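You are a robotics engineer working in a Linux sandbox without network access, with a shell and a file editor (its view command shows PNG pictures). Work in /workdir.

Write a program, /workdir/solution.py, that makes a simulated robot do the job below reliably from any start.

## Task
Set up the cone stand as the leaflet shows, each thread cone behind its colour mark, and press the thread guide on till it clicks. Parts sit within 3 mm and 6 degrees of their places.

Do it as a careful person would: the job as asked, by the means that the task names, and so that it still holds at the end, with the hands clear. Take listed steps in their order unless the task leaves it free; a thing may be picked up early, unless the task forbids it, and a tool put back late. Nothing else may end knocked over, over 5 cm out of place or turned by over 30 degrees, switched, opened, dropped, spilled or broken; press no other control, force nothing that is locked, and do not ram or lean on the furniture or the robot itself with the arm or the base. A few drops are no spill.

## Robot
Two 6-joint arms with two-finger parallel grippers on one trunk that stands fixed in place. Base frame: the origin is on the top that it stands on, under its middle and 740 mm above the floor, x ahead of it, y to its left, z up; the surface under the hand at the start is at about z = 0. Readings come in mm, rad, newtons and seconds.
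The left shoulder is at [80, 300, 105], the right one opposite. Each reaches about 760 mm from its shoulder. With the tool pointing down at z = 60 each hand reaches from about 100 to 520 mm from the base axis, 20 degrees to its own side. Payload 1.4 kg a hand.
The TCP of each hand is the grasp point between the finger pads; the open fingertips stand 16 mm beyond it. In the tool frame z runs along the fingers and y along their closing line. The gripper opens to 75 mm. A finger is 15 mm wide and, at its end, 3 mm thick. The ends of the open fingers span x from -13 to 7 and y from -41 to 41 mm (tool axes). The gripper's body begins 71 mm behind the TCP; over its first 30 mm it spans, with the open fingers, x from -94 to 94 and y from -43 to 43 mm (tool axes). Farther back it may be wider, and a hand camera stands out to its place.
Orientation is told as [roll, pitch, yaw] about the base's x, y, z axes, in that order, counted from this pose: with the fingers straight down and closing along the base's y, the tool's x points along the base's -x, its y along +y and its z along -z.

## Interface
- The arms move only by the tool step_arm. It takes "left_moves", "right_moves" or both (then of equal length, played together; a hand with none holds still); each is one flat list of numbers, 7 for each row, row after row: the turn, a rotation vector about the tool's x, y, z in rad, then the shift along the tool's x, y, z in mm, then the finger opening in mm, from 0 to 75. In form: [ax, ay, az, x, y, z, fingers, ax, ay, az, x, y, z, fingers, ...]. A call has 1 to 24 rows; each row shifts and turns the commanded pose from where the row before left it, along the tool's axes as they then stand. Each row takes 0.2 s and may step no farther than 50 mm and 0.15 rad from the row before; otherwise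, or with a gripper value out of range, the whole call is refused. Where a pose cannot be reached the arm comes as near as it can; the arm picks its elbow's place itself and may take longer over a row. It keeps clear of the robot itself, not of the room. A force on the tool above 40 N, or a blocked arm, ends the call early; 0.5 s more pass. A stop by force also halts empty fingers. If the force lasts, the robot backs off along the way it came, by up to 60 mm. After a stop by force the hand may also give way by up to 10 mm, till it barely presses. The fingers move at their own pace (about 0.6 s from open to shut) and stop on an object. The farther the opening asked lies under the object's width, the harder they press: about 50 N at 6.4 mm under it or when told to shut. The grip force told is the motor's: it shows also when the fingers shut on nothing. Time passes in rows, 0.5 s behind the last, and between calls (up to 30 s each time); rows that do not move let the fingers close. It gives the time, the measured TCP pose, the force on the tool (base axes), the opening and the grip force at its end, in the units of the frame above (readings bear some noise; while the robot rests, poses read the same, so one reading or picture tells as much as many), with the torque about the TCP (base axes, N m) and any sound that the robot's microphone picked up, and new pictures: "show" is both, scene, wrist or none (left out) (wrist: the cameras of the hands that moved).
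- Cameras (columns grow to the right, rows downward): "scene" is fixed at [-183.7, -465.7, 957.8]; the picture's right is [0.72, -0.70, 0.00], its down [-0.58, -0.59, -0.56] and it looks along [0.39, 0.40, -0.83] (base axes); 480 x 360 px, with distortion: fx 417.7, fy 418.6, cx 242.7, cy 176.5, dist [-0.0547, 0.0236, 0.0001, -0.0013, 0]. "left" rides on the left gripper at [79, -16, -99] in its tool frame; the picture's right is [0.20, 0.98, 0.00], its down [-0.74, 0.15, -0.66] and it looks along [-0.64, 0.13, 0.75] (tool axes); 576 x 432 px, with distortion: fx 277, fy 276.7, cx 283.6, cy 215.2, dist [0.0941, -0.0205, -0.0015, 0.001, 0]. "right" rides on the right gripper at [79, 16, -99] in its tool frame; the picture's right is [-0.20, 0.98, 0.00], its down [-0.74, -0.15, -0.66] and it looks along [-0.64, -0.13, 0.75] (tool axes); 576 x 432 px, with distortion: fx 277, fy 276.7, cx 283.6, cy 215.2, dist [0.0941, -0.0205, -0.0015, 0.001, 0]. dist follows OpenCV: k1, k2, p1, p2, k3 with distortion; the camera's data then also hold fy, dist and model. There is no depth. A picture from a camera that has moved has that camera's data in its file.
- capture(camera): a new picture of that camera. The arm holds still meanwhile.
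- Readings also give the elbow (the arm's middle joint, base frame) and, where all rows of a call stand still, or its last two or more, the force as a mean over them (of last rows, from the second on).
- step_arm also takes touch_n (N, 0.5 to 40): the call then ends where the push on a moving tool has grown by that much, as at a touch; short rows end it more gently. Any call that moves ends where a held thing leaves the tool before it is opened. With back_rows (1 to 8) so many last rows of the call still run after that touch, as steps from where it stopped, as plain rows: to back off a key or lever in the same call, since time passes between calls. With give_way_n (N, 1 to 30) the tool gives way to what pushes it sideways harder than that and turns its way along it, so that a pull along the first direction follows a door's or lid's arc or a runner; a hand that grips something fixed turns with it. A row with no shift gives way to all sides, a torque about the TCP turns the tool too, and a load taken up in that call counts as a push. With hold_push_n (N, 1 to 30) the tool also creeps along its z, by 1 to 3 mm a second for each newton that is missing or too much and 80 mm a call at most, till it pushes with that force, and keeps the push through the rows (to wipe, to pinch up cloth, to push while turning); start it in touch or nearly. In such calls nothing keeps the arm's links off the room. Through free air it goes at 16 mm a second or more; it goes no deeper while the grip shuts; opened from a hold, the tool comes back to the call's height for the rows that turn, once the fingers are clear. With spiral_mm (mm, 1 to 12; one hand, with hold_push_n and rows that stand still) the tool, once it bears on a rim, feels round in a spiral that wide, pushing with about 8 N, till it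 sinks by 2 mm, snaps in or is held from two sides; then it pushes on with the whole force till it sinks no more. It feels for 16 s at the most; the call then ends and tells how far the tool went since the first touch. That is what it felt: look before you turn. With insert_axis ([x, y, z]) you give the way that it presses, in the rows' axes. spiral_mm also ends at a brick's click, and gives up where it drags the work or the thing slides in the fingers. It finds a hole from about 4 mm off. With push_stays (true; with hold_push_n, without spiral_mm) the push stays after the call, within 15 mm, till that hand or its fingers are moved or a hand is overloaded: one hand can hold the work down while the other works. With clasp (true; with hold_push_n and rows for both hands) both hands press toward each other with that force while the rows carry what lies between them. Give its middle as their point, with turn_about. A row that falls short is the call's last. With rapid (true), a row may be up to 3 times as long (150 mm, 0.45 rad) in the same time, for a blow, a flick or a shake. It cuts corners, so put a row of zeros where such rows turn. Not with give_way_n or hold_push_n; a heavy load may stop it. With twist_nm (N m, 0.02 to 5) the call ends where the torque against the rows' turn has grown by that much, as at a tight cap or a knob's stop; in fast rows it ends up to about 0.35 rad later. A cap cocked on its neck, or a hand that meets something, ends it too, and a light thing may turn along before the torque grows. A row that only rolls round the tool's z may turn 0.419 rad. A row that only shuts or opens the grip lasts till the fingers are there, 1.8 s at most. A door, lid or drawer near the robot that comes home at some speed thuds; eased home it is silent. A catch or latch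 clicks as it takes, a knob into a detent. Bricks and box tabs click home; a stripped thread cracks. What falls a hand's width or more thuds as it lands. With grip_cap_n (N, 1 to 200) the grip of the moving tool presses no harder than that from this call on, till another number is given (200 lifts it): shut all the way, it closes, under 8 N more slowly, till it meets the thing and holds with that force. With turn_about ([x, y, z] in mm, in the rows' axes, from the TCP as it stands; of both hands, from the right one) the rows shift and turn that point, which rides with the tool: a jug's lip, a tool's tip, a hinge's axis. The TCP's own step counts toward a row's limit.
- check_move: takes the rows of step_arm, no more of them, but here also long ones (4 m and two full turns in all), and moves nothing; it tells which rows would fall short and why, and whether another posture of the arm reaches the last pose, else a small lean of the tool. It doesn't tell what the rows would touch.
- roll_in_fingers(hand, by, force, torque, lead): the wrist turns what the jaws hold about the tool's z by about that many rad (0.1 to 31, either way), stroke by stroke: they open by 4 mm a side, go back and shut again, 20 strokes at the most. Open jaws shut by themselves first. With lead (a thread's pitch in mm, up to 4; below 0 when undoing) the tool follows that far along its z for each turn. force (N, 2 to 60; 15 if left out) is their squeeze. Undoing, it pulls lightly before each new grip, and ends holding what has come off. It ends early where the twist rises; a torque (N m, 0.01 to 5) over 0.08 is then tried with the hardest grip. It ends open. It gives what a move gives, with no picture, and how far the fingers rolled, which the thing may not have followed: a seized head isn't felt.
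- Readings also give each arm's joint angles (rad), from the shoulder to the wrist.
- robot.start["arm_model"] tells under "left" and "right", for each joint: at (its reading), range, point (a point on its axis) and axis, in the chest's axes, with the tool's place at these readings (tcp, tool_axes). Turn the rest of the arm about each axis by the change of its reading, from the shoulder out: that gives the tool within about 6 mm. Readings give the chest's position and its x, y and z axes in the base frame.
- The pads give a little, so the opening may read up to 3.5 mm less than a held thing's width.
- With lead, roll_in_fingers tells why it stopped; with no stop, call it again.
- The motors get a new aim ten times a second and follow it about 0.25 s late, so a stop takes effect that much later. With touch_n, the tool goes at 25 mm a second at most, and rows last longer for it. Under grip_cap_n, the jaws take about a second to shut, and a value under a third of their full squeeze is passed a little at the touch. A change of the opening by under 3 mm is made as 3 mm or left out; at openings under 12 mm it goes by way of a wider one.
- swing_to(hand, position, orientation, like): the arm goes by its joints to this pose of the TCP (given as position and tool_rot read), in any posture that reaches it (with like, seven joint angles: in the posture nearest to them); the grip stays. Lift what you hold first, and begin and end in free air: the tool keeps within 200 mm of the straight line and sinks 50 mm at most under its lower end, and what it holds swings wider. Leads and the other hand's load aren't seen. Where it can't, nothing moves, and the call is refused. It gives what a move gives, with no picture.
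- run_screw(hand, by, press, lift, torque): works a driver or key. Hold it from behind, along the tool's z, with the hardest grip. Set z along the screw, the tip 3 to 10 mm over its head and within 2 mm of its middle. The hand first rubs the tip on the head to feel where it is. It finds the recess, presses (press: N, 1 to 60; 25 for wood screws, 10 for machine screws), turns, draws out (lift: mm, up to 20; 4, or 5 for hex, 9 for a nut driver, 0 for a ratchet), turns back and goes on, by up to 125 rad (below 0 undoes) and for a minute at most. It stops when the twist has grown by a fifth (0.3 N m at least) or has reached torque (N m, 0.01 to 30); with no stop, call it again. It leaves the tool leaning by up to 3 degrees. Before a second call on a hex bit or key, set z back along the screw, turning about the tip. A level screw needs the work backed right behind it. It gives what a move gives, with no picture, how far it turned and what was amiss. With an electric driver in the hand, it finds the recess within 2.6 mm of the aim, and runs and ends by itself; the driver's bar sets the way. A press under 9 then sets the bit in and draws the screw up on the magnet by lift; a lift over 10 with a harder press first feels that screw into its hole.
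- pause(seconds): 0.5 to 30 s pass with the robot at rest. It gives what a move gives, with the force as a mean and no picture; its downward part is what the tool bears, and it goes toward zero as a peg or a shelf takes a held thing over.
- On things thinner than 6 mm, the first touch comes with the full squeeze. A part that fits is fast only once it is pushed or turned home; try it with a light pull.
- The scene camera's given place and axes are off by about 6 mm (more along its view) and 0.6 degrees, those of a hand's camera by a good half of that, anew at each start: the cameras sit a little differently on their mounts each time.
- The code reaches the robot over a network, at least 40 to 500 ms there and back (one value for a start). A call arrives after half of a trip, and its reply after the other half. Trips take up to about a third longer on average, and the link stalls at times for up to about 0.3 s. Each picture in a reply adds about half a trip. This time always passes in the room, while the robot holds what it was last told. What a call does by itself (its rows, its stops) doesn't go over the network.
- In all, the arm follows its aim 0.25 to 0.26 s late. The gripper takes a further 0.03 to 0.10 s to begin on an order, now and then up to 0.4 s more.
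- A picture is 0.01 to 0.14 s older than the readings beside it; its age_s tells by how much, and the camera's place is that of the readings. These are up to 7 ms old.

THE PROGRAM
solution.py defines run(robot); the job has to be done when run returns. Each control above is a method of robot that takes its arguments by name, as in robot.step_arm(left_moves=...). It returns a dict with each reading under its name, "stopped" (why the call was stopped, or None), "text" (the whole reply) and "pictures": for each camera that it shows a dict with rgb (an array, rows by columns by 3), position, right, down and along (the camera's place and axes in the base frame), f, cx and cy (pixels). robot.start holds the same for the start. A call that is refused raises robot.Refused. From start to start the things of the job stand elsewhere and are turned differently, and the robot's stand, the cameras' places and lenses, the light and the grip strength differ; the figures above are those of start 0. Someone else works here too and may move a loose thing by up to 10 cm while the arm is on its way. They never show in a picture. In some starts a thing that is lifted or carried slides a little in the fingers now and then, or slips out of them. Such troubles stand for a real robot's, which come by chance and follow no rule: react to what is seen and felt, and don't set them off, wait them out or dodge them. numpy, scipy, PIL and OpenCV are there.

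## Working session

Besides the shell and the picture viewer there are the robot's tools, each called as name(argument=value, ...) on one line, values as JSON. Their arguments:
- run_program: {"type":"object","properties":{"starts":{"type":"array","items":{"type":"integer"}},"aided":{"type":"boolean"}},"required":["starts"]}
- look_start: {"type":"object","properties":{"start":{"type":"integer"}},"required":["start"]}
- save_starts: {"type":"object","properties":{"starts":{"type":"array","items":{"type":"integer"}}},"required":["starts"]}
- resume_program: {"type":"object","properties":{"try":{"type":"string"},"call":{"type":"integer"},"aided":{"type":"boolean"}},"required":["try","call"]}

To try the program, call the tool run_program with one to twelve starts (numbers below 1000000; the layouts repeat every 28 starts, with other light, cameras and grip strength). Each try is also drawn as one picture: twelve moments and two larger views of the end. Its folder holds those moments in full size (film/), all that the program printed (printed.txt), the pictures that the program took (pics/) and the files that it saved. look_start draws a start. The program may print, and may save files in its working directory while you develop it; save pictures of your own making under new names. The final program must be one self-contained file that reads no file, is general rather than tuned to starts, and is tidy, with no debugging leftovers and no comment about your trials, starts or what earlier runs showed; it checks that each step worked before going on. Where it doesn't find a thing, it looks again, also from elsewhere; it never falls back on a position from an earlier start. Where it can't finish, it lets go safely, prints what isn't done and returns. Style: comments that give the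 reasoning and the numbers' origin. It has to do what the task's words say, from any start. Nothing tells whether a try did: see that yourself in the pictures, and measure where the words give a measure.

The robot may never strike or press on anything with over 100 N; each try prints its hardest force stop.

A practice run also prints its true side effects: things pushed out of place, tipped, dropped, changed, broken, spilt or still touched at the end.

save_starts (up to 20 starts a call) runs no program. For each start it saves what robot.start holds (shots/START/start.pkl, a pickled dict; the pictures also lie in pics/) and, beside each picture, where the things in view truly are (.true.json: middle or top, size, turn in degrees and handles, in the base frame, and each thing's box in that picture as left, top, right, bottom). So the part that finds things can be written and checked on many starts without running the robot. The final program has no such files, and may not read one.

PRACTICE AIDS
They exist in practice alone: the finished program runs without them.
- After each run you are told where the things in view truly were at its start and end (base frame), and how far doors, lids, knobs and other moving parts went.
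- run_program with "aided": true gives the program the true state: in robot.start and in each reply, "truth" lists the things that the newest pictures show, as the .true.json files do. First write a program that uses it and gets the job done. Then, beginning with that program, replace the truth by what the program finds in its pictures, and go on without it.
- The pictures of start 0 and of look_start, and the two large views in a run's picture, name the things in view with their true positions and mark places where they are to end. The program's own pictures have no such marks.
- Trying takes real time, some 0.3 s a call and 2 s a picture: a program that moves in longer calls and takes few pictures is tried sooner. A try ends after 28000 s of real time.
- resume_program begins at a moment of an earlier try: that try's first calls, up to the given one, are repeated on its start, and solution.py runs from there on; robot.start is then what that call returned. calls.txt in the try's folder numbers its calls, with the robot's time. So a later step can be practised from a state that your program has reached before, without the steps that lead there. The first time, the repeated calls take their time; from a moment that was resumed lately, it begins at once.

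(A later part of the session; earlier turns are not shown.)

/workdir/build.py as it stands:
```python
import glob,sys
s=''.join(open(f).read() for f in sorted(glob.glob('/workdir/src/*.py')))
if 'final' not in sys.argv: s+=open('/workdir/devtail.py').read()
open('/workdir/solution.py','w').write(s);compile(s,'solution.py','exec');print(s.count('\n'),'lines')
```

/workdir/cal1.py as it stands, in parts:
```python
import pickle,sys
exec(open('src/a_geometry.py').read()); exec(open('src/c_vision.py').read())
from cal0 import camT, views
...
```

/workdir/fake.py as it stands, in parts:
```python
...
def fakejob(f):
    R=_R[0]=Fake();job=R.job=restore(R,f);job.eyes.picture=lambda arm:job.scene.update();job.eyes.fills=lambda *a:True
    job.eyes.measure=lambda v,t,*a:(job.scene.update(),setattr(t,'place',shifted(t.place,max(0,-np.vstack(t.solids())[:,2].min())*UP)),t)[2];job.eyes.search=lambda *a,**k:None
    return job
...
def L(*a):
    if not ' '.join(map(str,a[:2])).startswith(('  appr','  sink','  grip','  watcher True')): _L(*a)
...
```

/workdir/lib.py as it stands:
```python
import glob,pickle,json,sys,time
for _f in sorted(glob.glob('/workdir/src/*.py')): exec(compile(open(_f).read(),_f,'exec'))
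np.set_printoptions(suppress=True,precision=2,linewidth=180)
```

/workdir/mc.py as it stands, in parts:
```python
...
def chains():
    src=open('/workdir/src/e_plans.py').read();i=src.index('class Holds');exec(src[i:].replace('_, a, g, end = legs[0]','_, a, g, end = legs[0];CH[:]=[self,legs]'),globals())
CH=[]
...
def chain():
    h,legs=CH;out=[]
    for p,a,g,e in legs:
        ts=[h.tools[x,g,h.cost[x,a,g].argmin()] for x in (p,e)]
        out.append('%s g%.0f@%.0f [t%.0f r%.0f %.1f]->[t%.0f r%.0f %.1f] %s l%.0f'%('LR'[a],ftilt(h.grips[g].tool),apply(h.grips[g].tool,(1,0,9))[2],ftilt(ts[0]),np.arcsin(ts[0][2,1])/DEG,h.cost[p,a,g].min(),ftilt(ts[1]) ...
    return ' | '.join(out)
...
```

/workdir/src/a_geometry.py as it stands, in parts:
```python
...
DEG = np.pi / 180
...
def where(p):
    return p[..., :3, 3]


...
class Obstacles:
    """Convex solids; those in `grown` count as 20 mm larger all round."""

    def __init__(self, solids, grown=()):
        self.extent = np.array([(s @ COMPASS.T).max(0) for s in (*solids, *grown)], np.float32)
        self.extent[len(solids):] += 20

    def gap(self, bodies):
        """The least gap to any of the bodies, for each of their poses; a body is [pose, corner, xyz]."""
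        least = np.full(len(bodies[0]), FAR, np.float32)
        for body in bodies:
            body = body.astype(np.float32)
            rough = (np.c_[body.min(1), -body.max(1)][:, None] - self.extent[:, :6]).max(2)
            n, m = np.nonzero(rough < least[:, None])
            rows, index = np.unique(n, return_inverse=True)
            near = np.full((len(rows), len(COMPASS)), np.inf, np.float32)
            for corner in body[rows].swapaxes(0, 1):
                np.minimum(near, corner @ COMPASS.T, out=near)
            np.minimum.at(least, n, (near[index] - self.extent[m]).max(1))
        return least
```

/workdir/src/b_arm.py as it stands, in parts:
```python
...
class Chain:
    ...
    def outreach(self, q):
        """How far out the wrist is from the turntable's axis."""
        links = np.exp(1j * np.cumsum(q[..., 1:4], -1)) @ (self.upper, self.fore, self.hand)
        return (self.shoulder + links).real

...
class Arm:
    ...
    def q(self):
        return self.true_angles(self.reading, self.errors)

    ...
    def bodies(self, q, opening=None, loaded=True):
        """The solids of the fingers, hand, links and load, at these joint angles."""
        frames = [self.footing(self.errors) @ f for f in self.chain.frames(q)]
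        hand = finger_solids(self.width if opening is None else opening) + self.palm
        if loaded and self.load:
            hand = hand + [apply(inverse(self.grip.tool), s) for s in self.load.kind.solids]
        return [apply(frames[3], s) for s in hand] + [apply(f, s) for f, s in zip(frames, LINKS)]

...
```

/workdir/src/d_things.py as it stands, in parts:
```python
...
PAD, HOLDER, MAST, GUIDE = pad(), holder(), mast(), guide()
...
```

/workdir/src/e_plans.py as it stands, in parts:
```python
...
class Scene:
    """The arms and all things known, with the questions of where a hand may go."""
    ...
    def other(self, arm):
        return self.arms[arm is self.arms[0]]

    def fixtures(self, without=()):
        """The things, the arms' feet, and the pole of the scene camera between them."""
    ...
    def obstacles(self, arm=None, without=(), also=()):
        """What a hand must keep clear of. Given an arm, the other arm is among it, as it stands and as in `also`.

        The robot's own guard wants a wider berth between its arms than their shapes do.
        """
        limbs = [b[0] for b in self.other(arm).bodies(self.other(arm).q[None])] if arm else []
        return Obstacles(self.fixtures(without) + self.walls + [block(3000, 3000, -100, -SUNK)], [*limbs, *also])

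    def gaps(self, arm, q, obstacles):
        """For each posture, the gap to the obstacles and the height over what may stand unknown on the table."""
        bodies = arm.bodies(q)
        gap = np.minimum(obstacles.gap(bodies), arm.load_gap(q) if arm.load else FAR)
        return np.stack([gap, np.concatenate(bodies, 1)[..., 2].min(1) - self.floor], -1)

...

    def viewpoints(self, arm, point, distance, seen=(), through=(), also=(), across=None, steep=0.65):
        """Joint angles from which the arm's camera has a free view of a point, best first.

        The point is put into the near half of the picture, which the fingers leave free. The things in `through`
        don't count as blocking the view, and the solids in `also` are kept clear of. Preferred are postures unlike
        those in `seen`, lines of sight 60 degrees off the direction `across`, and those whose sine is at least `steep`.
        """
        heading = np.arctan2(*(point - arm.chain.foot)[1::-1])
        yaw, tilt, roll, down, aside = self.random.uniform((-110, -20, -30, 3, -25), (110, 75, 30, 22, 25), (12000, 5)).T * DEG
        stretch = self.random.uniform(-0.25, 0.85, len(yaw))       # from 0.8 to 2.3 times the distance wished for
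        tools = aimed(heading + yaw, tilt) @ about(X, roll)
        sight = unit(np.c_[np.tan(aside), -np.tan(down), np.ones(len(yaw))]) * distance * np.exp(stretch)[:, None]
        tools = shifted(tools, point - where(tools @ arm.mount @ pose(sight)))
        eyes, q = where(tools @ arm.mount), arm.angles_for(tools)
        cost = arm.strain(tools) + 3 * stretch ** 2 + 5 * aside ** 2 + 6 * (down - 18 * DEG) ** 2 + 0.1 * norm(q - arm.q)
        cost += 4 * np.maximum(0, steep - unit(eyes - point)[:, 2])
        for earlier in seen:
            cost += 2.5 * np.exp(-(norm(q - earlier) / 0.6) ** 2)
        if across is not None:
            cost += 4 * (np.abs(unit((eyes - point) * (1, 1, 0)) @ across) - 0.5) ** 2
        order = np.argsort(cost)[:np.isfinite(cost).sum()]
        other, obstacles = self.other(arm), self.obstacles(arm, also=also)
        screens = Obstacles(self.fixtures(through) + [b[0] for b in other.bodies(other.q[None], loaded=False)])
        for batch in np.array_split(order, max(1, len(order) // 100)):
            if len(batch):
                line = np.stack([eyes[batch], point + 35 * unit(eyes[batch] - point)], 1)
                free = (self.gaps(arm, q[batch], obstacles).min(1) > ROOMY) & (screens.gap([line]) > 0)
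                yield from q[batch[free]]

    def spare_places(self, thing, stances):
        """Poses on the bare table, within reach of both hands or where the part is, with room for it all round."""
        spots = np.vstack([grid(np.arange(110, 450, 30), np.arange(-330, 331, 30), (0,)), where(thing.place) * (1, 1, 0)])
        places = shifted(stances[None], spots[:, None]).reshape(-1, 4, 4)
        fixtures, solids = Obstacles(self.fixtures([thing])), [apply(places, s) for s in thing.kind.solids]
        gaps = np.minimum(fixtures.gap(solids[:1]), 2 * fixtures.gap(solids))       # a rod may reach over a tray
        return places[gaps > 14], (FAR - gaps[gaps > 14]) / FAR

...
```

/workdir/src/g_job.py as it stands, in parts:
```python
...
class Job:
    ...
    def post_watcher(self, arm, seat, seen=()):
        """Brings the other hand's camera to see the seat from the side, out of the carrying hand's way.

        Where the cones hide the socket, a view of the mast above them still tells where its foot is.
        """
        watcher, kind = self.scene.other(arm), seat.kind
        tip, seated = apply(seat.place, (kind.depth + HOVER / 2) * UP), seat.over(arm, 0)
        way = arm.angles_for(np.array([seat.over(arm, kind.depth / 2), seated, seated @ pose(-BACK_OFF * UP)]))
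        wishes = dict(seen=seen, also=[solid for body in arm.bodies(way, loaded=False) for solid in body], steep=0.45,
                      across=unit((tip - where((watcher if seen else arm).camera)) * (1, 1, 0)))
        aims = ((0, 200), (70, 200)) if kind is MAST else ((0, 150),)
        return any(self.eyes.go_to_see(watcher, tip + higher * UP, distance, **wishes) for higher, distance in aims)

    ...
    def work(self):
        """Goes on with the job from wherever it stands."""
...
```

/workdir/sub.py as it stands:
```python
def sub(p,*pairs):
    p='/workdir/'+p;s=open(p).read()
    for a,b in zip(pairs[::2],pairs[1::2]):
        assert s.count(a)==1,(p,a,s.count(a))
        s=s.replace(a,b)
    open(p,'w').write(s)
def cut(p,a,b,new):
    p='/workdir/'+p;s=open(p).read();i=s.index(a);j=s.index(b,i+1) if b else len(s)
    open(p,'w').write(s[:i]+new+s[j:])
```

```bash
cd /workdir; cat > t.py <<'E'
import sys;sys.argv=['x']
exec(open('fake.py').read())
import copy
W=Scene.way;C=[]
def way(self,arm,goal):
    r=W(self,arm,goal)
    if r is None:
        t=np.linspace(0,1,30);p=arm.q+np.outer(t,goal-arm.q);o=self.other(arm)
        g1=Obstacles([],[b[0] for b in o.bodies(o.q[None])]).gap(arm.bodies(p));g2=self.obstacles().gap(arm.bodies(p))
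        L('   FAIL',arm.side,(arm.q/DEG).round(),(goal/DEG).round(),'other',(o.q/DEG).round(),'radius %.0f %.0f %.0f'%tuple(arm.chain.outreach(p)[[0,arm.chain.outreach(p).argmin(),-1]]),'arm gap',g1[[0,g1.argmin(),-1]].round(),'things',g2[[0,g2.argmin(),-1]].round())
    return r
Scene.way=way
for RUN in ('024_start0','024_start9'):
    f=min(glob.glob('/workdir/runs/%s/snap/*.pkl'%RUN),key=lambda f:int(f.split('/')[-1][:-4]));job=fakejob(f);job.work()
E
timeout 550 python3 t.py | grep 'FAIL\|watcher\|==' | cut -c1-220 | sed 's/  */ /g' | grep -B1 'FAIL\|watcher' | grep -v '^--'
```

```text
== #25 47s felt pad [158. 348. 12.] -> [54. 0. 12.] left cost 2.5 tilt 12 0.4s
 FAIL right [ -49. -121. 93. -3. 1. 1.] [ 140. -112. 114. 4. 49. 93.] other [-74. -50. 36. 3. 5. 16.] radius 146 146 166 arm gap [ 45. -145. 45.] things [ 45. -17. 22.]
 watcher False 3.8s
== #47 90s felt pad [158. 269. 13.] -> [-54. 0. 12.] left cost 1.8 tilt 4 0.1s
 FAIL right [ -49. -121. 93. -3. 1. 1.] [ 118. -127. 108. -1. 38. 33.] other [-69. -70. 66. -1. 2. 6.] radius 146 124 124 arm gap [ 45. -64. 29.] things [45. 18. 23.]
 FAIL right [ -49. -121. 93. -3. 1. 1.] [ 109. -138. 102. -1. 33. 57.] other [-69. -70. 66. -1. 2. 6.] radius 146 73 73 arm gap [ 45. -40. 27.] things [45. 33. 35.]
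 FAIL right [ -49. -121. 93. -3. 1. 1.] [ 103. -135. 113. -11. 16. 26.] other [-69. -70. 66. -1. 2. 6.] radius 146 108 108 arm gap [ 45. -57. 28.] things [45. 33. 33.]
 watcher False 7.3s
== #87 159s cone holder [234. 271. 7.] -> [132. 0. 20.] left cost 0.5 tilt 32 0.1s
 watcher False 0.7s
== #179 326s yellow thread cone [ 279. -341. 8.] -> [-132. 0. 20.] right cost 0.0 tilt 18 0.1s
 FAIL left [ 48. -120. 92. -3. -2. -1.] [-117. -133. 113. 2. -21. 26.] other [ 71. -71. 54. -1. -2. -3.] radius 147 102 102 arm gap [ 45. -70. 38.] things [45. 35. 35.]
 FAIL left [ 48. -120. 92. -3. -2. -1.] [-100. -127. 90. 5. -9. -15.] other [ 71. -71. 54. -1. -2. -3.] radius 147 99 99 arm gap [ 45. -49. 24.] things [45. 38. 38.]
== #298 562s thread guide [277. -15. 8.] -> [ 0. 0. 190.] left cost 0.8 tilt 32 0.1s
 watcher False 0.6s
== #27 50s felt pad [264. 175. 13.] -> [54. 0. 12.] left cost 0.9 tilt 23 0.1s
 watcher False 0.9s
== #48 86s felt pad [265. 247. 12.] -> [-54. 0. 12.] left cost 1.0 tilt 17 0.1s
 FAIL right [ -49. -122. 92. -2. 1. 1.] [ 97. -137. 105. 4. 8. -18.] other [-70. -70. 66. -14. -0. -4.] radius 141 74 74 arm gap [ 45. -44. 30.] things [45. 32. 34.]
 FAIL right [ -49. -122. 92. -2. 1. 1.] [ 128. -122. 111. 1. 51. 57.] other [-70. -70. 66. -14. -0. -4.] radius 141 140 140 arm gap [ 45. -89. 40.] things [45. 8. 22.]
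 FAIL right [ -49. -122. 92. -2. 1. 1.] [ 113. -126. 115. 6. 45. 91.] other [-70. -70. 66. -14. -0. -4.] radius 141 119 119 arm gap [ 45. -82. 22.] things [45. 29. 34.]
 watcher False 7.8s
== #133 237s cone holder [417. 171. 8.] -> [-54. 0. 20.] left cost 0.0 tilt 20 0.1s
 FAIL right [ -49. -122. 92. -2. 1. 1.] [ 111. -126. 103. 4. 22. 28.] other [-70. -70. 64. -12. -0. -4.] radius 141 121 121 arm gap [ 45. -68. 36.] things [45. 27. 29.]
 FAIL right [ -49. -122. 92. -2. 1. 1.] [ 120. -125. 114. -6. 53. 83.] other [-70. -70. 64. -12. -0. -4.] radius 141 137 137 arm gap [ 45. -88. 31.] things [45. 11. 21.]
 FAIL right [ -49. -122. 92. -2. 1. 1.] [ 126. -122. 109. 6. 48. 63.] other [-70. -70. 64. -12. -0. -4.] radius 141 133 133 arm gap [ 45. -88. 45.] things [45. 15. 33.]
 watcher False 7.8s
== #285 520s mast [414. 95. 9.] -> [ 0. 0. 12.] left cost 0.9 tilt 40 0.1s
 FAIL right [ 5. -119. 110. 8. -21. -4.] [ 122. -122. 112. 3. 29. 45.] other [-69. -77. 68. -30. 8. 8.] radius 141 137 137 arm gap [ 39. -84. 38.] things [27. 15. 27.]
 FAIL right [ 5. -119. 110. 8. -21. -4.] [ 123. -126. 126. -4. 48. 108.] other [-69. -77. 68. -30. 8. 8.] radius 141 122 122 arm gap [ 39. -90. 42.] things [27. 14. 39.]
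```

```bash
cd /workdir; grep -c 'watcher False' runs/024_*/dev.log | tr '\n' ' '; cat > e.py <<'E'
from sub import *
sub('src/a_geometry.py','count as 20 mm larger','count as 12 mm larger','self.extent[len(solids):] += 20','self.extent[len(solids):] += 12')
sub('src/e_plans.py',
'''        other, obstacles = self.other(arm), self.obstacles(arm, also=also)
        screens = Obstacles(self.fixtures(through) + [b[0] for b in other.bodies(other.q[None], loaded=False)])
''','''        other, obstacles = self.other(arm), self.obstacles(arm, also=also)
        limbs = [b[0] for b in other.bodies(other.q[None], loaded=False)]
        screens, barrier = Obstacles(self.fixtures(through) + limbs), Obstacles(limbs)
''',
'''                yield from q[batch[free]]
''','''                # A way can be bent round the other hand, but not to its far side.
                yield from (goal for goal in q[batch[free]] if barrier.gap(arm.bodies(np.linspace(arm.q, goal, 20))).min() > -10)
''')
E
python3 e.py; python3 build.py; timeout 550 python3 t.py | grep 'FAIL\|watcher\|==' | cut -c1-220 | sed 's/  */ /g' | grep -B1 'FAIL\|watcher' | grep -v '^--'
```

```text
runs/024_start0/dev.log:1 runs/024_start10/dev.log:0 runs/024_start11/dev.log:0 runs/024_start12/dev.log:0 runs/024_start13/dev.log:0 runs/024_start15/dev.log:0 runs/024_start22/dev.log:0 runs/024_start4/dev.log:0 runs/024_start5/dev.log:0 runs/024_start6/dev.log:0 runs/024_start7/dev.log:0 runs/024_start9/dev.log:1 2065 lines
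== #25 47s felt pad [158. 348. 12.] -> [54. 0. 12.] left cost 2.5 tilt 12 0.4s
 watcher False 1.1s
== #47 90s felt pad [158. 269. 13.] -> [-54. 0. 12.] left cost 1.8 tilt 4 0.1s
 watcher False 1.5s
== #88 160s cone holder [234. 271. 7.] -> [132. 0. 20.] left cost 0.5 tilt 32 0.1s
 watcher False 0.7s
== #298 558s thread guide [277. -15. 8.] -> [ 0. 0. 190.] left cost 0.8 tilt 32 0.1s
 watcher False 0.6s
== #27 51s felt pad [264. 175. 13.] -> [54. 0. 12.] left cost 0.9 tilt 23 0.1s
 watcher False 0.9s
```

```bash
cd /workdir; cat > e.py <<'E'
from sub import *
sub('src/g_job.py','''        aims = ((0, 200), (70, 200)) if kind is MAST else ((0, 150),)
''','''        aims = ((0, 200), (70, 200), (70, 300)) if kind is MAST else ((0, 150), (0, 260))
''')
E
python3 e.py; python3 build.py; cat >> t.py <<'E'
E
sed -i 's/^for RUN in/after(Job,"post_watcher",lambda r,t,self,arm,seat,*a:L("  watchd %.0f"%norm(where(self.scene.other(arm).camera)-apply(seat.place,70*UP))))\nfor RUN in/' t.py; timeout 550 python3 t.py | grep 'FAIL\|watch' | tr '\n' ' '
```

```text
2065 lines
  watchd 323   watcher False 1.4s   watchd 291   watchd 319   watchd 340   watcher False 0.9s   watchd 232   watchd 228   watchd 306   watchd 292   watchd 263   watchd 338   watchd 328   watchd 336   watchd 221   watchd 292   watcher False 0.8s   watchd 278   watchd 285   watcher False 1.1s   watchd 262   watchd 299   watchd 319   watchd 343   watchd 224   watchd 289   watchd 324   watchd 328   watchd 338   watchd 288   watchd 296   watchd 240   watchd 273   watchd 301 
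```

```bash
cd /workdir; cat > t.py <<'E'
import sys;sys.argv=['x']
exec(open('fake.py').read())
src=open('/workdir/src/e_plans.py').read();i=src.index('    def viewpoints');j=src.index('    def spare_places')
import textwrap
body=textwrap.dedent(src[i:j]).replace("            # A way can","            ST.append(np.c_[self.gaps(arm,q[batch],obstacles),screens.gap([line]),Obstacles(limbs).gap([line]),q[batch]/DEG,eyes[batch]])\n            # A way can")
exec(body);Scene.viewpoints=viewpoints;ST=[]
pw=Job.post_watcher
def p2(self,arm,seat,*a):
    ST.clear();r=pw(self,arm,seat,*a)
    if not r:
        s=np.vstack(ST);L('XX',seat.kind.name,where(seat.place).round(),arm.side,(arm.q/DEG).round(),len(s),'gap ok',(s[:,0]>20).sum(),'floor ok',((s[:,0]>20)&(s[:,1]>20)).sum(),'sight',((s[:,:2]>20).all(1)&(s[:,2]>0)).sum())
        ok=(s[:,:2]>20).all(1)
        for x in s[ok][np.argsort(-s[ok,2])[:4]]: L('XX    ',x.round())
    return r
Job.post_watcher=p2
for RUN in ('024_start0','024_start9'):
    f=min(glob.glob('/workdir/runs/%s/snap/*.pkl'%RUN),key=lambda f:int(f.split('/')[-1][:-4]));job=fakejob(f);job.work()
E
timeout 550 python3 t.py | grep XX | sed 's/  */ /g'
```

```text
XX felt pad [ 176. -125. 12.] left [-74. -50. 36. 3. 5. 16.] 5254 gap ok 7 floor ok 7 sight 7
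XX [ 27. 25. 19. 19. 135. -109. 123. -1. 63. 108. -66. -161. 79.]
XX [ 43. 97. 12. 12. 143. -124. 114. 9. 48. 76. -52. -259. 156.]
XX [ 21. 112. 11. 11. 129. -132. 113. 4. 42. 57. -25. -260. 177.]
XX [ 34. 93. 11. 11. 135. -124. 115. 6. 54. 92. -66. -204. 150.]
XX cone holder [ 175. -203. 20.] left [-76. -55. 45. -22. 1. -1.] 3165 gap ok 0 floor ok 0 sight 0
XX thread guide [176. -71. 190.] left [-75. -72. 41. -1. -1. 18.] 2225 gap ok 0 floor ok 0 sight 0
XX felt pad [ 205. -178. 12.] left [-73. -47. 33. -9. -2. -7.] 4302 gap ok 1 floor ok 0 sight 0
```

```bash
cd /workdir && ls && ls bak runs | head -120 && wc -l src/*.py && cat devcfg.json
```

```text
__pycache__
bak
build.py
cal0.py
cal1.pkl
cal1.py
cal2.pkl
cal2.py
cal3.py
cal4.py
cal5.py
cal6.py
calls.py
dbg.py
det0.py
dev.py
devcfg.json
devhooks.py
devtail.py
e.py
exp1.py
fake.py
g1.txt
g11.txt
g2.txt
g6.txt
geo.py
grab.py
hand0.py
hand1.py
jq.py
kfit.py
kin.py
lastcall.py
lg.sh
lib.py
lk.py
lk2.py
m.txt
m1.txt
m2.txt
mall.py
mc.py
ml.py
mont.py
mt.sh
old
oor.py
ovm.py
parts0.py
parts1.py
pics
plantest.py
pr.py
replay.py
runs
s1.txt
s2.txt
setexp.py
shots
solution.py
sq.py
src
st.py
start0
sub.py
surv.py
t.py
t1.py
t2.py
tab.py
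v
vdump.py
vl.py
z1.py
z2.py
bak:
src1
src2
src3
src4
src5

runs:
002_start1
004_start0
005_start14
005_start25
005_start3
006_start3
007_start3
008_start3
009_start3
010_start3
011_start0
011_start6
011_start9
012_start0
012_start3
013_start3
014_start3
015_start3
016_start3
017_start3
018_start3
019_start3
020_start3
021_start3
022_start3
023_start0
023_start1
023_start2
023_start5
023_start6
023_start9
024_start0
024_start10
024_start11
024_start12
024_start13
024_start15
024_start22
024_start4
024_start5
024_start6
024_start7
024_start9
   167 src/a_geometry.py
   296 src/b_arm.py
   296 src/c_vision.py
   230 src/d_things.py
   272 src/e_plans.py
   380 src/f_seeing.py
   332 src/g_job.py
  1973 total
{"draw":1,"most":8,"secs":3000}
```

```bash
cd /workdir && cp -r src bak/src6 && cat src/a_geometry.py src/b_arm.py
```

```text
"""Sets up the cone stand in the leaflet's order: felt pads, cone holders, thread cones, mast, thread guide.

The joint readings are degrees off, so the arms first calibrate themselves on what their cameras see. Things are
located by fitting their outlines to the hand cameras' pictures. Every move is planned against convex shapes of all
known things; a part that no single grip can bring to its place goes by way of the table. Before a part goes on, it
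and the stand are measured in the same pictures, which cancels what is left of the arm's error.

Units are mm, rad and N. Sizes of things and of the hand were measured in pictures unless a comment says otherwise.
"""
from collections import namedtuple
from itertools import islice, permutations

import cv2
import numpy as np
from scipy.linalg import block_diag
from scipy.optimize import least_squares
from scipy.spatial import ConvexHull
from scipy.spatial.transform import Rotation

DEG = np.pi / 180
X, Y, UP = np.eye(3)
HERE = np.eye(4)


class Trouble(Exception):
    """A step did not work out as expected."""


# ---------------------------------------------------------------- poses (4 x 4; leading axes broadcast)

def turn(vector):
    vector = np.asarray(vector, float)
    return Rotation.from_rotvec(vector.reshape(-1, 3)).as_matrix().reshape(vector.shape + (3,))


def pose(place=(0, 0, 0), matrix=np.eye(3)):
    place = np.asarray(place, float)
    result = np.zeros(np.broadcast_shapes(place.shape[:-1], matrix.shape[:-2]) + (4, 4))
    result[..., :3, :3], result[..., :3, 3], result[..., 3, 3] = matrix, place, 1
    return result


def about(axis, angle, place=(0, 0, 0)):
    return pose(place, turn(np.multiply.outer(angle, axis)))


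def inverse(p):
    back = np.swapaxes(p[..., :3, :3], -1, -2)
    return pose(-(back @ p[..., :3, 3:])[..., 0], back)


def apply(p, points):
    points = np.asarray(points, float)
    if points.ndim == 1:
        return p[..., :3, :3] @ points + p[..., :3, 3]
    return points @ np.swapaxes(p[..., :3, :3], -1, -2) + p[..., None, :3, 3]


def shifted(p, by):
    return pose(p[..., :3, 3] + by, p[..., :3, :3])


def nudged(p, step):
    """The pose moved by step = (turn, shift), both along its own axes."""
    return p @ pose(step[..., 3:], turn(step[..., :3]))


def step_between(a, b):
    """The step with nudged(a, step) == b."""
    d = inverse(a) @ b
    vector = Rotation.from_matrix(d[..., :3, :3].reshape(-1, 3, 3)).as_rotvec()
    return np.concatenate([vector.reshape(d.shape[:-2] + (3,)), d[..., :3, 3]], -1)


def between(a, b, count):
    """`count` poses on the straight way from a to b, the last being b."""
    return nudged(a, np.outer(np.arange(1, count + 1) / count, step_between(a, b)))


def where(p):
    return p[..., :3, 3]


def yaw_of(p):
    return np.arctan2(p[..., 1, 0], p[..., 0, 0])


def lean_of(p):
    return np.arccos(np.clip(p[..., 2, 2], -1, 1))


def norm(v):
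    return np.sqrt((v * v).sum(-1))


def unit(v):
    return v / np.maximum(norm(v), 1e-9)[..., None]


def spread(degrees, mm):
    """Covariance of a step, from the standard deviations of its turn and shift."""
    return np.diag(np.r_[np.ones(3) * degrees * DEG, np.ones(3) * mm] ** 2)


def carried(offset):
    """Turns a step of a pose p into the same motion as a step of p @ offset."""
    back = offset[:3, :3].T
    return np.block([[back, np.zeros((3, 3))], [back @ np.cross(np.eye(3), offset[:3, 3]).T, back]])


def circle(count):
    return np.arange(count) * 2 * np.pi / count


def grid(*axes):
    return np.stack(np.meshgrid(*axes, indexing="ij"), -1).reshape(-1, len(axes)).astype(float)


# ---------------------------------------------------------------- convex solids (as sets of corner points)

def block(width, depth, *heights):
    return grid((-width / 2, width / 2), (-depth / 2, depth / 2), heights)


def lathe(*profile, count=32):
    """Rings about z; the profile lists (radius, height)."""
    a = circle(count)
    return np.vstack([np.c_[r * np.cos(a), r * np.sin(a), np.full(count, z)] for r, z in profile])


def rounded(width, depth, radius, *heights):
    ring = apply(about(UP, np.pi / 32), lathe(*[(radius, z) for z in heights]))
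    ring[:, :2] += np.sign(ring[:, :2]) * (width / 2 - radius, depth / 2 - radius)
    return ring


def along_x(points):
    return points[:, [2, 0, 1]]


# The widest gap between two convex solids along any direction is a lower bound of their distance. These directions
# (the six axes first) are some 10 degrees apart, which gives away a few mm at most.
COMPASS = np.vstack([np.eye(3), -np.eye(3)] + [lathe((np.cos(e), np.sin(e)), count=int(48 * np.cos(e)))
                                               for e in np.arange(-80, 81, 10) * DEG]).astype(np.float32)
FAR = 45.0     # gaps wider than this are all alike


class Obstacles:
    """Convex solids; those in `grown` count as 12 mm larger all round."""

    def __init__(self, solids, grown=()):
        self.extent = np.array([(s @ COMPASS.T).max(0) for s in (*solids, *grown)], np.float32)
        self.extent[len(solids):] += 12

    def gap(self, bodies):
        """The least gap to any of the bodies, for each of their poses; a body is [pose, corner, xyz]."""
        least = np.full(len(bodies[0]), FAR, np.float32)
        for body in bodies:
            body = body.astype(np.float32)
            rough = (np.c_[body.min(1), -body.max(1)][:, None] - self.extent[:, :6]).max(2)
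            n, m = np.nonzero(rough < least[:, None])
            rows, index = np.unique(n, return_inverse=True)
            near = np.full((len(rows), len(COMPASS)), np.inf, np.float32)
            for corner in body[rows].swapaxes(0, 1):
                np.minimum(near, corner @ COMPASS.T, out=near)
            np.minimum.at(least, n, (near[index] - self.extent[m]).max(1))
        return least


# ---------------------------------------------------------------- the arms

DOWNWARD = pose(matrix=np.diag([-1.0, 1.0, -1.0]))    # the tool pose from which roll, pitch and yaw are counted
JOINTS = [0, 1, 3, 4, 5, 6]                           # the third of the seven readings is a fixed joint
WIDE_OPEN = 75.0


def aimed(yaw, tilt):
    """A tool with a level closing line, its fingers tilted from straight down toward the heading `yaw`."""
    return about(UP, yaw) @ about(Y, -tilt) @ DOWNWARD


def finger_solids(opening):
    """Tip and root of each wedge-shaped finger, in tool axes."""
    waist = [(7.1, 7.45, -11.1), (7.1, 0, -11.1), (-28.5, 0.7, -11.1)]
    tip = np.array([(7, 0, 16), (7, 2.73, 16), (-5.1, 0, 16), (-5.1, 2.73, 16)] + waist)
    root = np.array(waist + [(7.3, 26.8, -58), (7.3, 0, -58), (-72.7, 4.7, -58)])
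    return [(s + Y * opening / 2) * (1, side, 1) for side in (1, -1) for s in (tip, root)]


class Chain:
    """An arm's kinematics in closed form: a turntable, three parallel pitch joints and two crossing wrist joints.

    Points in the arm's upright plane are complex numbers (radius - i height), so a pitch is a multiplication.
    """

    def __init__(self, model, chest):
        points = apply(chest, np.array(model["point"])[JOINTS])
        axes = unit(np.array(model["axis"])[JOINTS]) @ chest[:3, :3].T
        tool = chest @ pose(model["tcp"], Rotation.from_matrix(np.transpose(model["tool_axes"])).as_matrix())
        wrist = points[5] + axes[5] * ((points[4] - points[5]) @ axes[5])
        self.foot = points[0] * (1, 1, 0)
        ahead, nose = np.cross(axes[1], UP), np.cross(tool[:3, 2], axes[1])
        sense = np.sign((axes * [UP, axes[1], axes[1], axes[1], -nose, tool[:3, 2]]).sum(1))    # the arms are mirrored
        flat = (np.vstack([points[1:4], wrist]) - self.foot) @ (ahead - 1j * UP)
        self.shoulder, self.upper, self.fore = flat[0], abs(flat[1] - flat[0]), abs(flat[2] - flat[1])
        self.hand = (flat[3] - flat[2]) / (unit(nose) @ (ahead - 1j * UP))
        self.wrist = apply(inverse(tool), wrist)
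        self.limits = np.sort(sense * (np.array(model["range"]).T - model["at"])[:, JOINTS], 0) + self.angles(tool)
        self.limits[0, 2] = 0.3    # a straighter elbow adds no reach worth having and can't be steered finely

    def frames(self, q):
        """Poses of the upper arm, forearm, wrist motor and tool."""
        frame = about(UP, q[..., 0], self.foot)
        frames = []
        for k, link in enumerate((self.shoulder, self.upper, self.fore)):
            frame = frame @ about(Y, q[..., k + 1], (link.real, 0, -link.imag))
            frames.append(frame)
        frame = frame @ about(-X, q[..., 4], (self.hand.real, 0, -self.hand.imag)) @ about(-UP, q[..., 5])
        return frames + [frame @ DOWNWARD @ pose(-self.wrist)]

    def tool(self, q):
        return self.frames(q)[3]

    def outreach(self, q):
        """How far out the wrist is from the turntable's axis."""
        links = np.exp(1j * np.cumsum(q[..., 1:4], -1)) @ (self.upper, self.fore, self.hand)
        return (self.shoulder + links).real

    def angles(self, tool):
        """Joint angles with the elbow up; out of reach, the elbow comes out straight, which is past its limit."""
        w = apply(tool, self.wrist) - self.foot
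        heading = np.arctan2(w[..., 1], w[..., 0])
        m = about(UP, -heading) @ tool @ DOWNWARD
        pitch = np.arctan2(m[..., 0, 2], m[..., 2, 2])
        span = norm(w[..., :2]) - 1j * w[..., 2] - self.shoulder - self.hand * np.exp(1j * pitch)
        elbow = np.arccos(np.clip((abs(span) ** 2 - self.upper ** 2 - self.fore ** 2)
                                  / (2 * self.upper * self.fore), -1, 1))
        shoulder = np.angle(span) - np.angle(self.upper + self.fore * np.exp(1j * elbow))
        return np.stack([heading, shoulder, elbow, pitch - shoulder - elbow, np.arcsin(np.clip(m[..., 1, 2], -1, 1)),
                         -np.arctan2(m[..., 1, 0], m[..., 1, 1])], -1)


# The palm with its racks, the wrist behind it and the camera with its stalk; all but the racks are grown by 4 mm.
def palm_solids(sign):
    camera = grid((62, 100), (-20 - 16 * sign, 20 - 16 * sign), (-124, -81))
    stalk = np.vstack([camera[camera[:, 2] < -100], grid((-30,), (-12, 12), (-150, -118))])
    return [grid((-99, 10), (-52, 52), (-58, -90)), lathe((36, -90), (36, -200), count=8) - 44 * X, camera, stalk]


LINKS = [grid((115, 295), (-40, 40), (-35, 35)), grid((-35, 280), (-35, 35), (-35, 55)),
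         np.vstack([grid((-35, 60), (-38, 38), (35,)), grid((-35, 104), (-38, 38), (-45, -110))])]
HAND_MASS = np.array([-40.0, 0, -100])     # about the middle of the gripper's body

# What an arm's readings may be off by (standard deviations): joint zeros, sag of four joints for 300 mm of lever,
# the arm's footing, and the camera's mount once that is measured against the fingers.
ERROR_SIZES = np.r_[[3 * DEG] * 6, [0.5 * DEG] * 4, [0.3 * DEG] * 3, [2.0] * 3, [0.2 * DEG] * 3, [0.6] * 3]
STIFFNESS = np.array([80, 80, 80, 10, 10, 10]) * 1000.0    # of the joints, N mm / rad, from lag against force
FINGERTIP = np.array([7.0, 0, 16])         # the lowest corner of fingers that tilt forward
PINCH = np.array([2.0, 0, 10])             # about where the fingers meet the parts
FIRM_PUSH, HARDEST_PUSH = 30, 36           # push fits take up to 30 N, and the arm stops itself at 40
DEAD_BAND = 7.0                            # by how much a command may turn back before the tool follows
TOUCH = 10.0                               # friction alone seldom shows as that much in a slow, straight move
ROW_MM, ROW_RAD = 35.0, 0.12               # well inside the longest row allowed


class Arm:
    """One arm. All poses that go in and out are true poses, as far as `errors` tells them from the readings."""

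    def __init__(self, robot, side):
        start = robot.start
        self.robot, self.side, self.sign = robot, side, 1 if side == "left" else -1
        self.chain = Chain(start["arm_model"][side], pose(start["chest position"], np.transpose(start["chest axes"])))
        self.palm = palm_solids(self.sign)
        self.errors = np.zeros(len(ERROR_SIZES))
        self.opening = WIDE_OPEN
        self.load, self.grip = None, None       # the thing held, and how
        self.heard = ""
        self.note(start)
        self.mount = self.given_mount = inverse(self.reading) @ camera_of(start["pictures"][side])
        self.mount_support = 0.5                # a fit of the fingers must be better than this to count

    def note(self, reply):
        angles = reply[self.side + "_tool_rot"]
        self.reading = pose(reply[self.side + "_position"], Rotation.from_euler("xyz", angles).as_matrix()) @ DOWNWARD
        self.width, self.reply = reply[self.side + "_opening"], reply
        self.heard += str(reply.get("heard", ""))
        return reply

    @property
    def holding(self):
        return self.width > 1.5 and self.reply[self.side + "_gripper_force"] > 1

    def slack(self, q, errors):
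        """True minus read joint angles."""
        frames = self.chain.frames(q)
        mass = apply(frames[3], HAND_MASS)
        pivots = [(where(f), f[..., :3, 1]) for f in frames[:3]]
        pivots.append((apply(frames[3], self.chain.wrist), frames[2][..., :3, 0]))
        levers = np.stack([np.cross(mass - point, axis)[..., 2] for point, axis in pivots], -1)
        result = np.zeros_like(q) + errors[:6]
        result[..., 1:5] += errors[6:10] * levers / 300
        return result

    def footing(self, errors):
        return nudged(pose(self.chain.foot), errors[10:16]) @ pose(-self.chain.foot)

    def true_angles(self, reading, errors):
        q = self.chain.angles(reading)
        return q + self.slack(q, errors)

    def true_camera(self, reading, errors):
        return self.footing(errors) @ self.chain.tool(self.true_angles(reading, errors)) @ nudged(self.mount, errors[16:])

    @property
    def q(self):
        return self.true_angles(self.reading, self.errors)

    @property
    def tool(self):
        return self.tool_at(self.q)

    @property
    def camera(self):
        return self.true_camera(self.reading, self.errors)

    def tool_at(self, q):
        return self.footing(self.errors) @ self.chain.tool(q)

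    def angles_for(self, tool):
        return self.chain.angles(inverse(self.footing(self.errors)) @ tool)

    def room(self, q):
        """How far the joints stay from their limits, both as they are and as they are read.

        A wrist within 55 mm of the turntable's axis counts as a limit: past it, the arm may come out turned about.
        """
        low, high = self.chain.limits + np.sort([np.zeros(6), self.errors[:6]], 0)[::-1]
        return np.minimum(np.minimum(q - low, high - q).min(-1), (self.chain.outreach(q) - 55) / self.chain.fore)

    def strain(self, tool, margin=0.025):
        """A cost for the posture at these tool poses; infinite where they are out of reach."""
        q = self.angles_for(tool)
        room = self.room(q)
        cost = np.maximum(0, 1 - room / 0.2) ** 2 + 0.2 * q[..., 4] ** 2 + 0.05 * q[..., 5] ** 2
        return np.where(room > margin, cost, np.inf)

    def drawn_in(self, heading, radius):
        """A tool pose over the table's things, close to the arm's foot, from which the camera sees them well."""
        return about(UP, heading, self.chain.foot) @ shifted(aimed(0, 17 * DEG), (radius, 0, 125 + 0.35 * radius))

    def bodies(self, q, opening=None, loaded=True):
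        """The solids of the fingers, hand, links and load, at these joint angles."""
        frames = [self.footing(self.errors) @ f for f in self.chain.frames(q)]
        hand = finger_solids(self.width if opening is None else opening) + self.palm
        if loaded and self.load:
            hand = hand + [apply(inverse(self.grip.tool), s) for s in self.load.kind.solids]
        return [apply(frames[3], s) for s in hand] + [apply(f, s) for f, s in zip(frames, LINKS)]

    def load_gap(self, q):
        """How far the load stays from the arm's own upper arm and forearm."""
        frames = self.chain.frames(q)
        load = frames[3] @ inverse(self.grip.tool)
        return np.min([Obstacles([link]).gap([apply(inverse(frame) @ load, s) for s in self.load.kind.solids])
                       for frame, link in zip(frames, LINKS[:2])], 0)

    def steps_along(self, path):
        """Rows through these joint angles.

        They are steps from the present reading. So whatever the soft joints lag behind their command is kept, and
        each move makes up for what the one before fell short.
        """
        read = path - self.slack(path - self.errors[:6], self.errors)
        poses = np.concatenate([self.reading[None], self.chain.tool(read)])
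        steps = []
        for a, b in zip(poses, poses[1:]):
            step = step_between(a, b)
            part = np.concatenate([a[None], between(a, b, int(max(norm(step[:3]) / ROW_RAD, norm(step[3:]) / ROW_MM)) + 1)])
            steps += list(step_between(part[:-1], part[1:]))
        return steps

    def play(self, steps, **options):
        """Sends steps as rows; returns why they were stopped, if they were."""
        for first in range(0, len(steps), 24):
            rows = [float(v) for step in steps[first:first + 24] for v in (*step, self.opening)]
            if self.note(self.robot.step_arm(**{self.side + "_moves": rows}, **options))["stopped"]:
                break
        return self.reply["stopped"]

    def follow(self, path, **options):
        """Goes through these joint angles; tells whether a touch that was asked for ended that early."""
        for _ in range(12):
            stopped = self.play(self.steps_along(path), **options)
            if not stopped or (options and "left the tool" not in stopped):
                return bool(stopped)
            # Felt that gives way is at times taken for lost. Then the fingers still press on it.
            if "left the tool" not in stopped or not self.holding:
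                break
            path = path[norm(path - self.q).argmin():]
        raise Trouble(f"the {self.side} arm {stopped}")

    def slide(self, goal, pace=12.0, **options):
        """Goes straight to a tool pose, `pace` mm a row."""
        step = step_between(self.tool, goal)
        count = int((norm(step[3:]) + 150 * norm(step[:3])) / pace) + 1
        return self.follow(self.angles_for(between(self.tool, goal, count)), **options)

    def approach(self, goal, way, within=1.0):
        """Comes to a tool pose along the direction `way`; returns how far short of it the hand was held up.

        A joint at rest sticks and then jumps, but one that keeps going one way keeps a steady lag. So the rest of
        the way is halved again and again, and each step makes up for the one before.
        """
        lost = 0.0
        for _ in range(10):
            miss = where(goal) - where(self.tool)
            rest = miss @ way
            if rest < -2 or (rest < 1.5 and norm(miss - rest * way) < within):
                break
            aim = shifted(goal, -max(0, rest / 2 - 2) * way)
            stopped = self.slide(aim, 3.5, touch_n=TOUCH)
            lost += DEAD_BAND if stopped else (where(aim) - where(self.tool)) @ way
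            if lost > 1.9 * DEAD_BAND:
                return (where(goal) - where(self.tool)) @ way
        return 0.0

    def sink(self, depth, force=TOUCH):
        """Goes straight down from where the tool is, till it bears on something; returns how far it got."""
        goal = shifted(self.tool, -depth * UP)
        for _ in range(12):       # friction may hold the tool back or pass for a touch, but not twice at one place
            before = where(self.tool)[2]
            self.slide(shifted(self.tool, (where(goal)[2] - before) * UP), 4.0, touch_n=force)
            if before - where(self.tool)[2] < 2 or where(self.tool)[2] < where(goal)[2] + 4:
                break
        return depth - (where(self.tool) - where(goal))[2]

    def yielding(self, q):
        """How far each joint gives way, for each newton with which the fingertips press straight down."""
        heights = apply(self.tool_at(q[..., None, :] + 1e-4 * np.eye(7, 6, -1)), FINGERTIP)[..., 2]
        return (heights[..., :1] - heights[..., 1:]) / 1e-4 / STIFFNESS

    def press(self, done):
        """Presses down on what the fingertips touch, 3 N more at a time, till done() holds; then eases off.

        A command that merely went down would also push sideways, since the wrist is softer than the arm. So each
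        joint's command goes ahead by just what that joint will give way.
        """
        ramp = self.chain.tool(self.chain.angles(self.reading) + np.outer(np.arange(HARDEST_PUSH + 1), self.yielding(self.q)))
        for level in range(3, HARDEST_PUSH + 1, 3):
            if self.play(step_between(ramp[level - 3:level], ramp[level - 2:level + 1])):
                raise Trouble(f"the {self.side} arm {self.reply['stopped']}")
            force = np.array(self.reply[self.side + "_force"])
            if done() or force[2] > HARDEST_PUSH - 3 or force[2] < 0.6 * level - 4 or norm(force[:2]) > 8:
                break
        self.play(step_between(ramp[level:0:-1], ramp[level - 1::-1]))

    def fingers(self, opening, **options):
        self.opening = float(min(opening, WIDE_OPEN))
        self.play([np.zeros(6)] * 3, **options)


def camera_of(picture):
    axes = np.transpose([picture["right"], picture["down"], picture["along"]])
    return pose(picture["position"], Rotation.from_matrix(axes).as_matrix())
```

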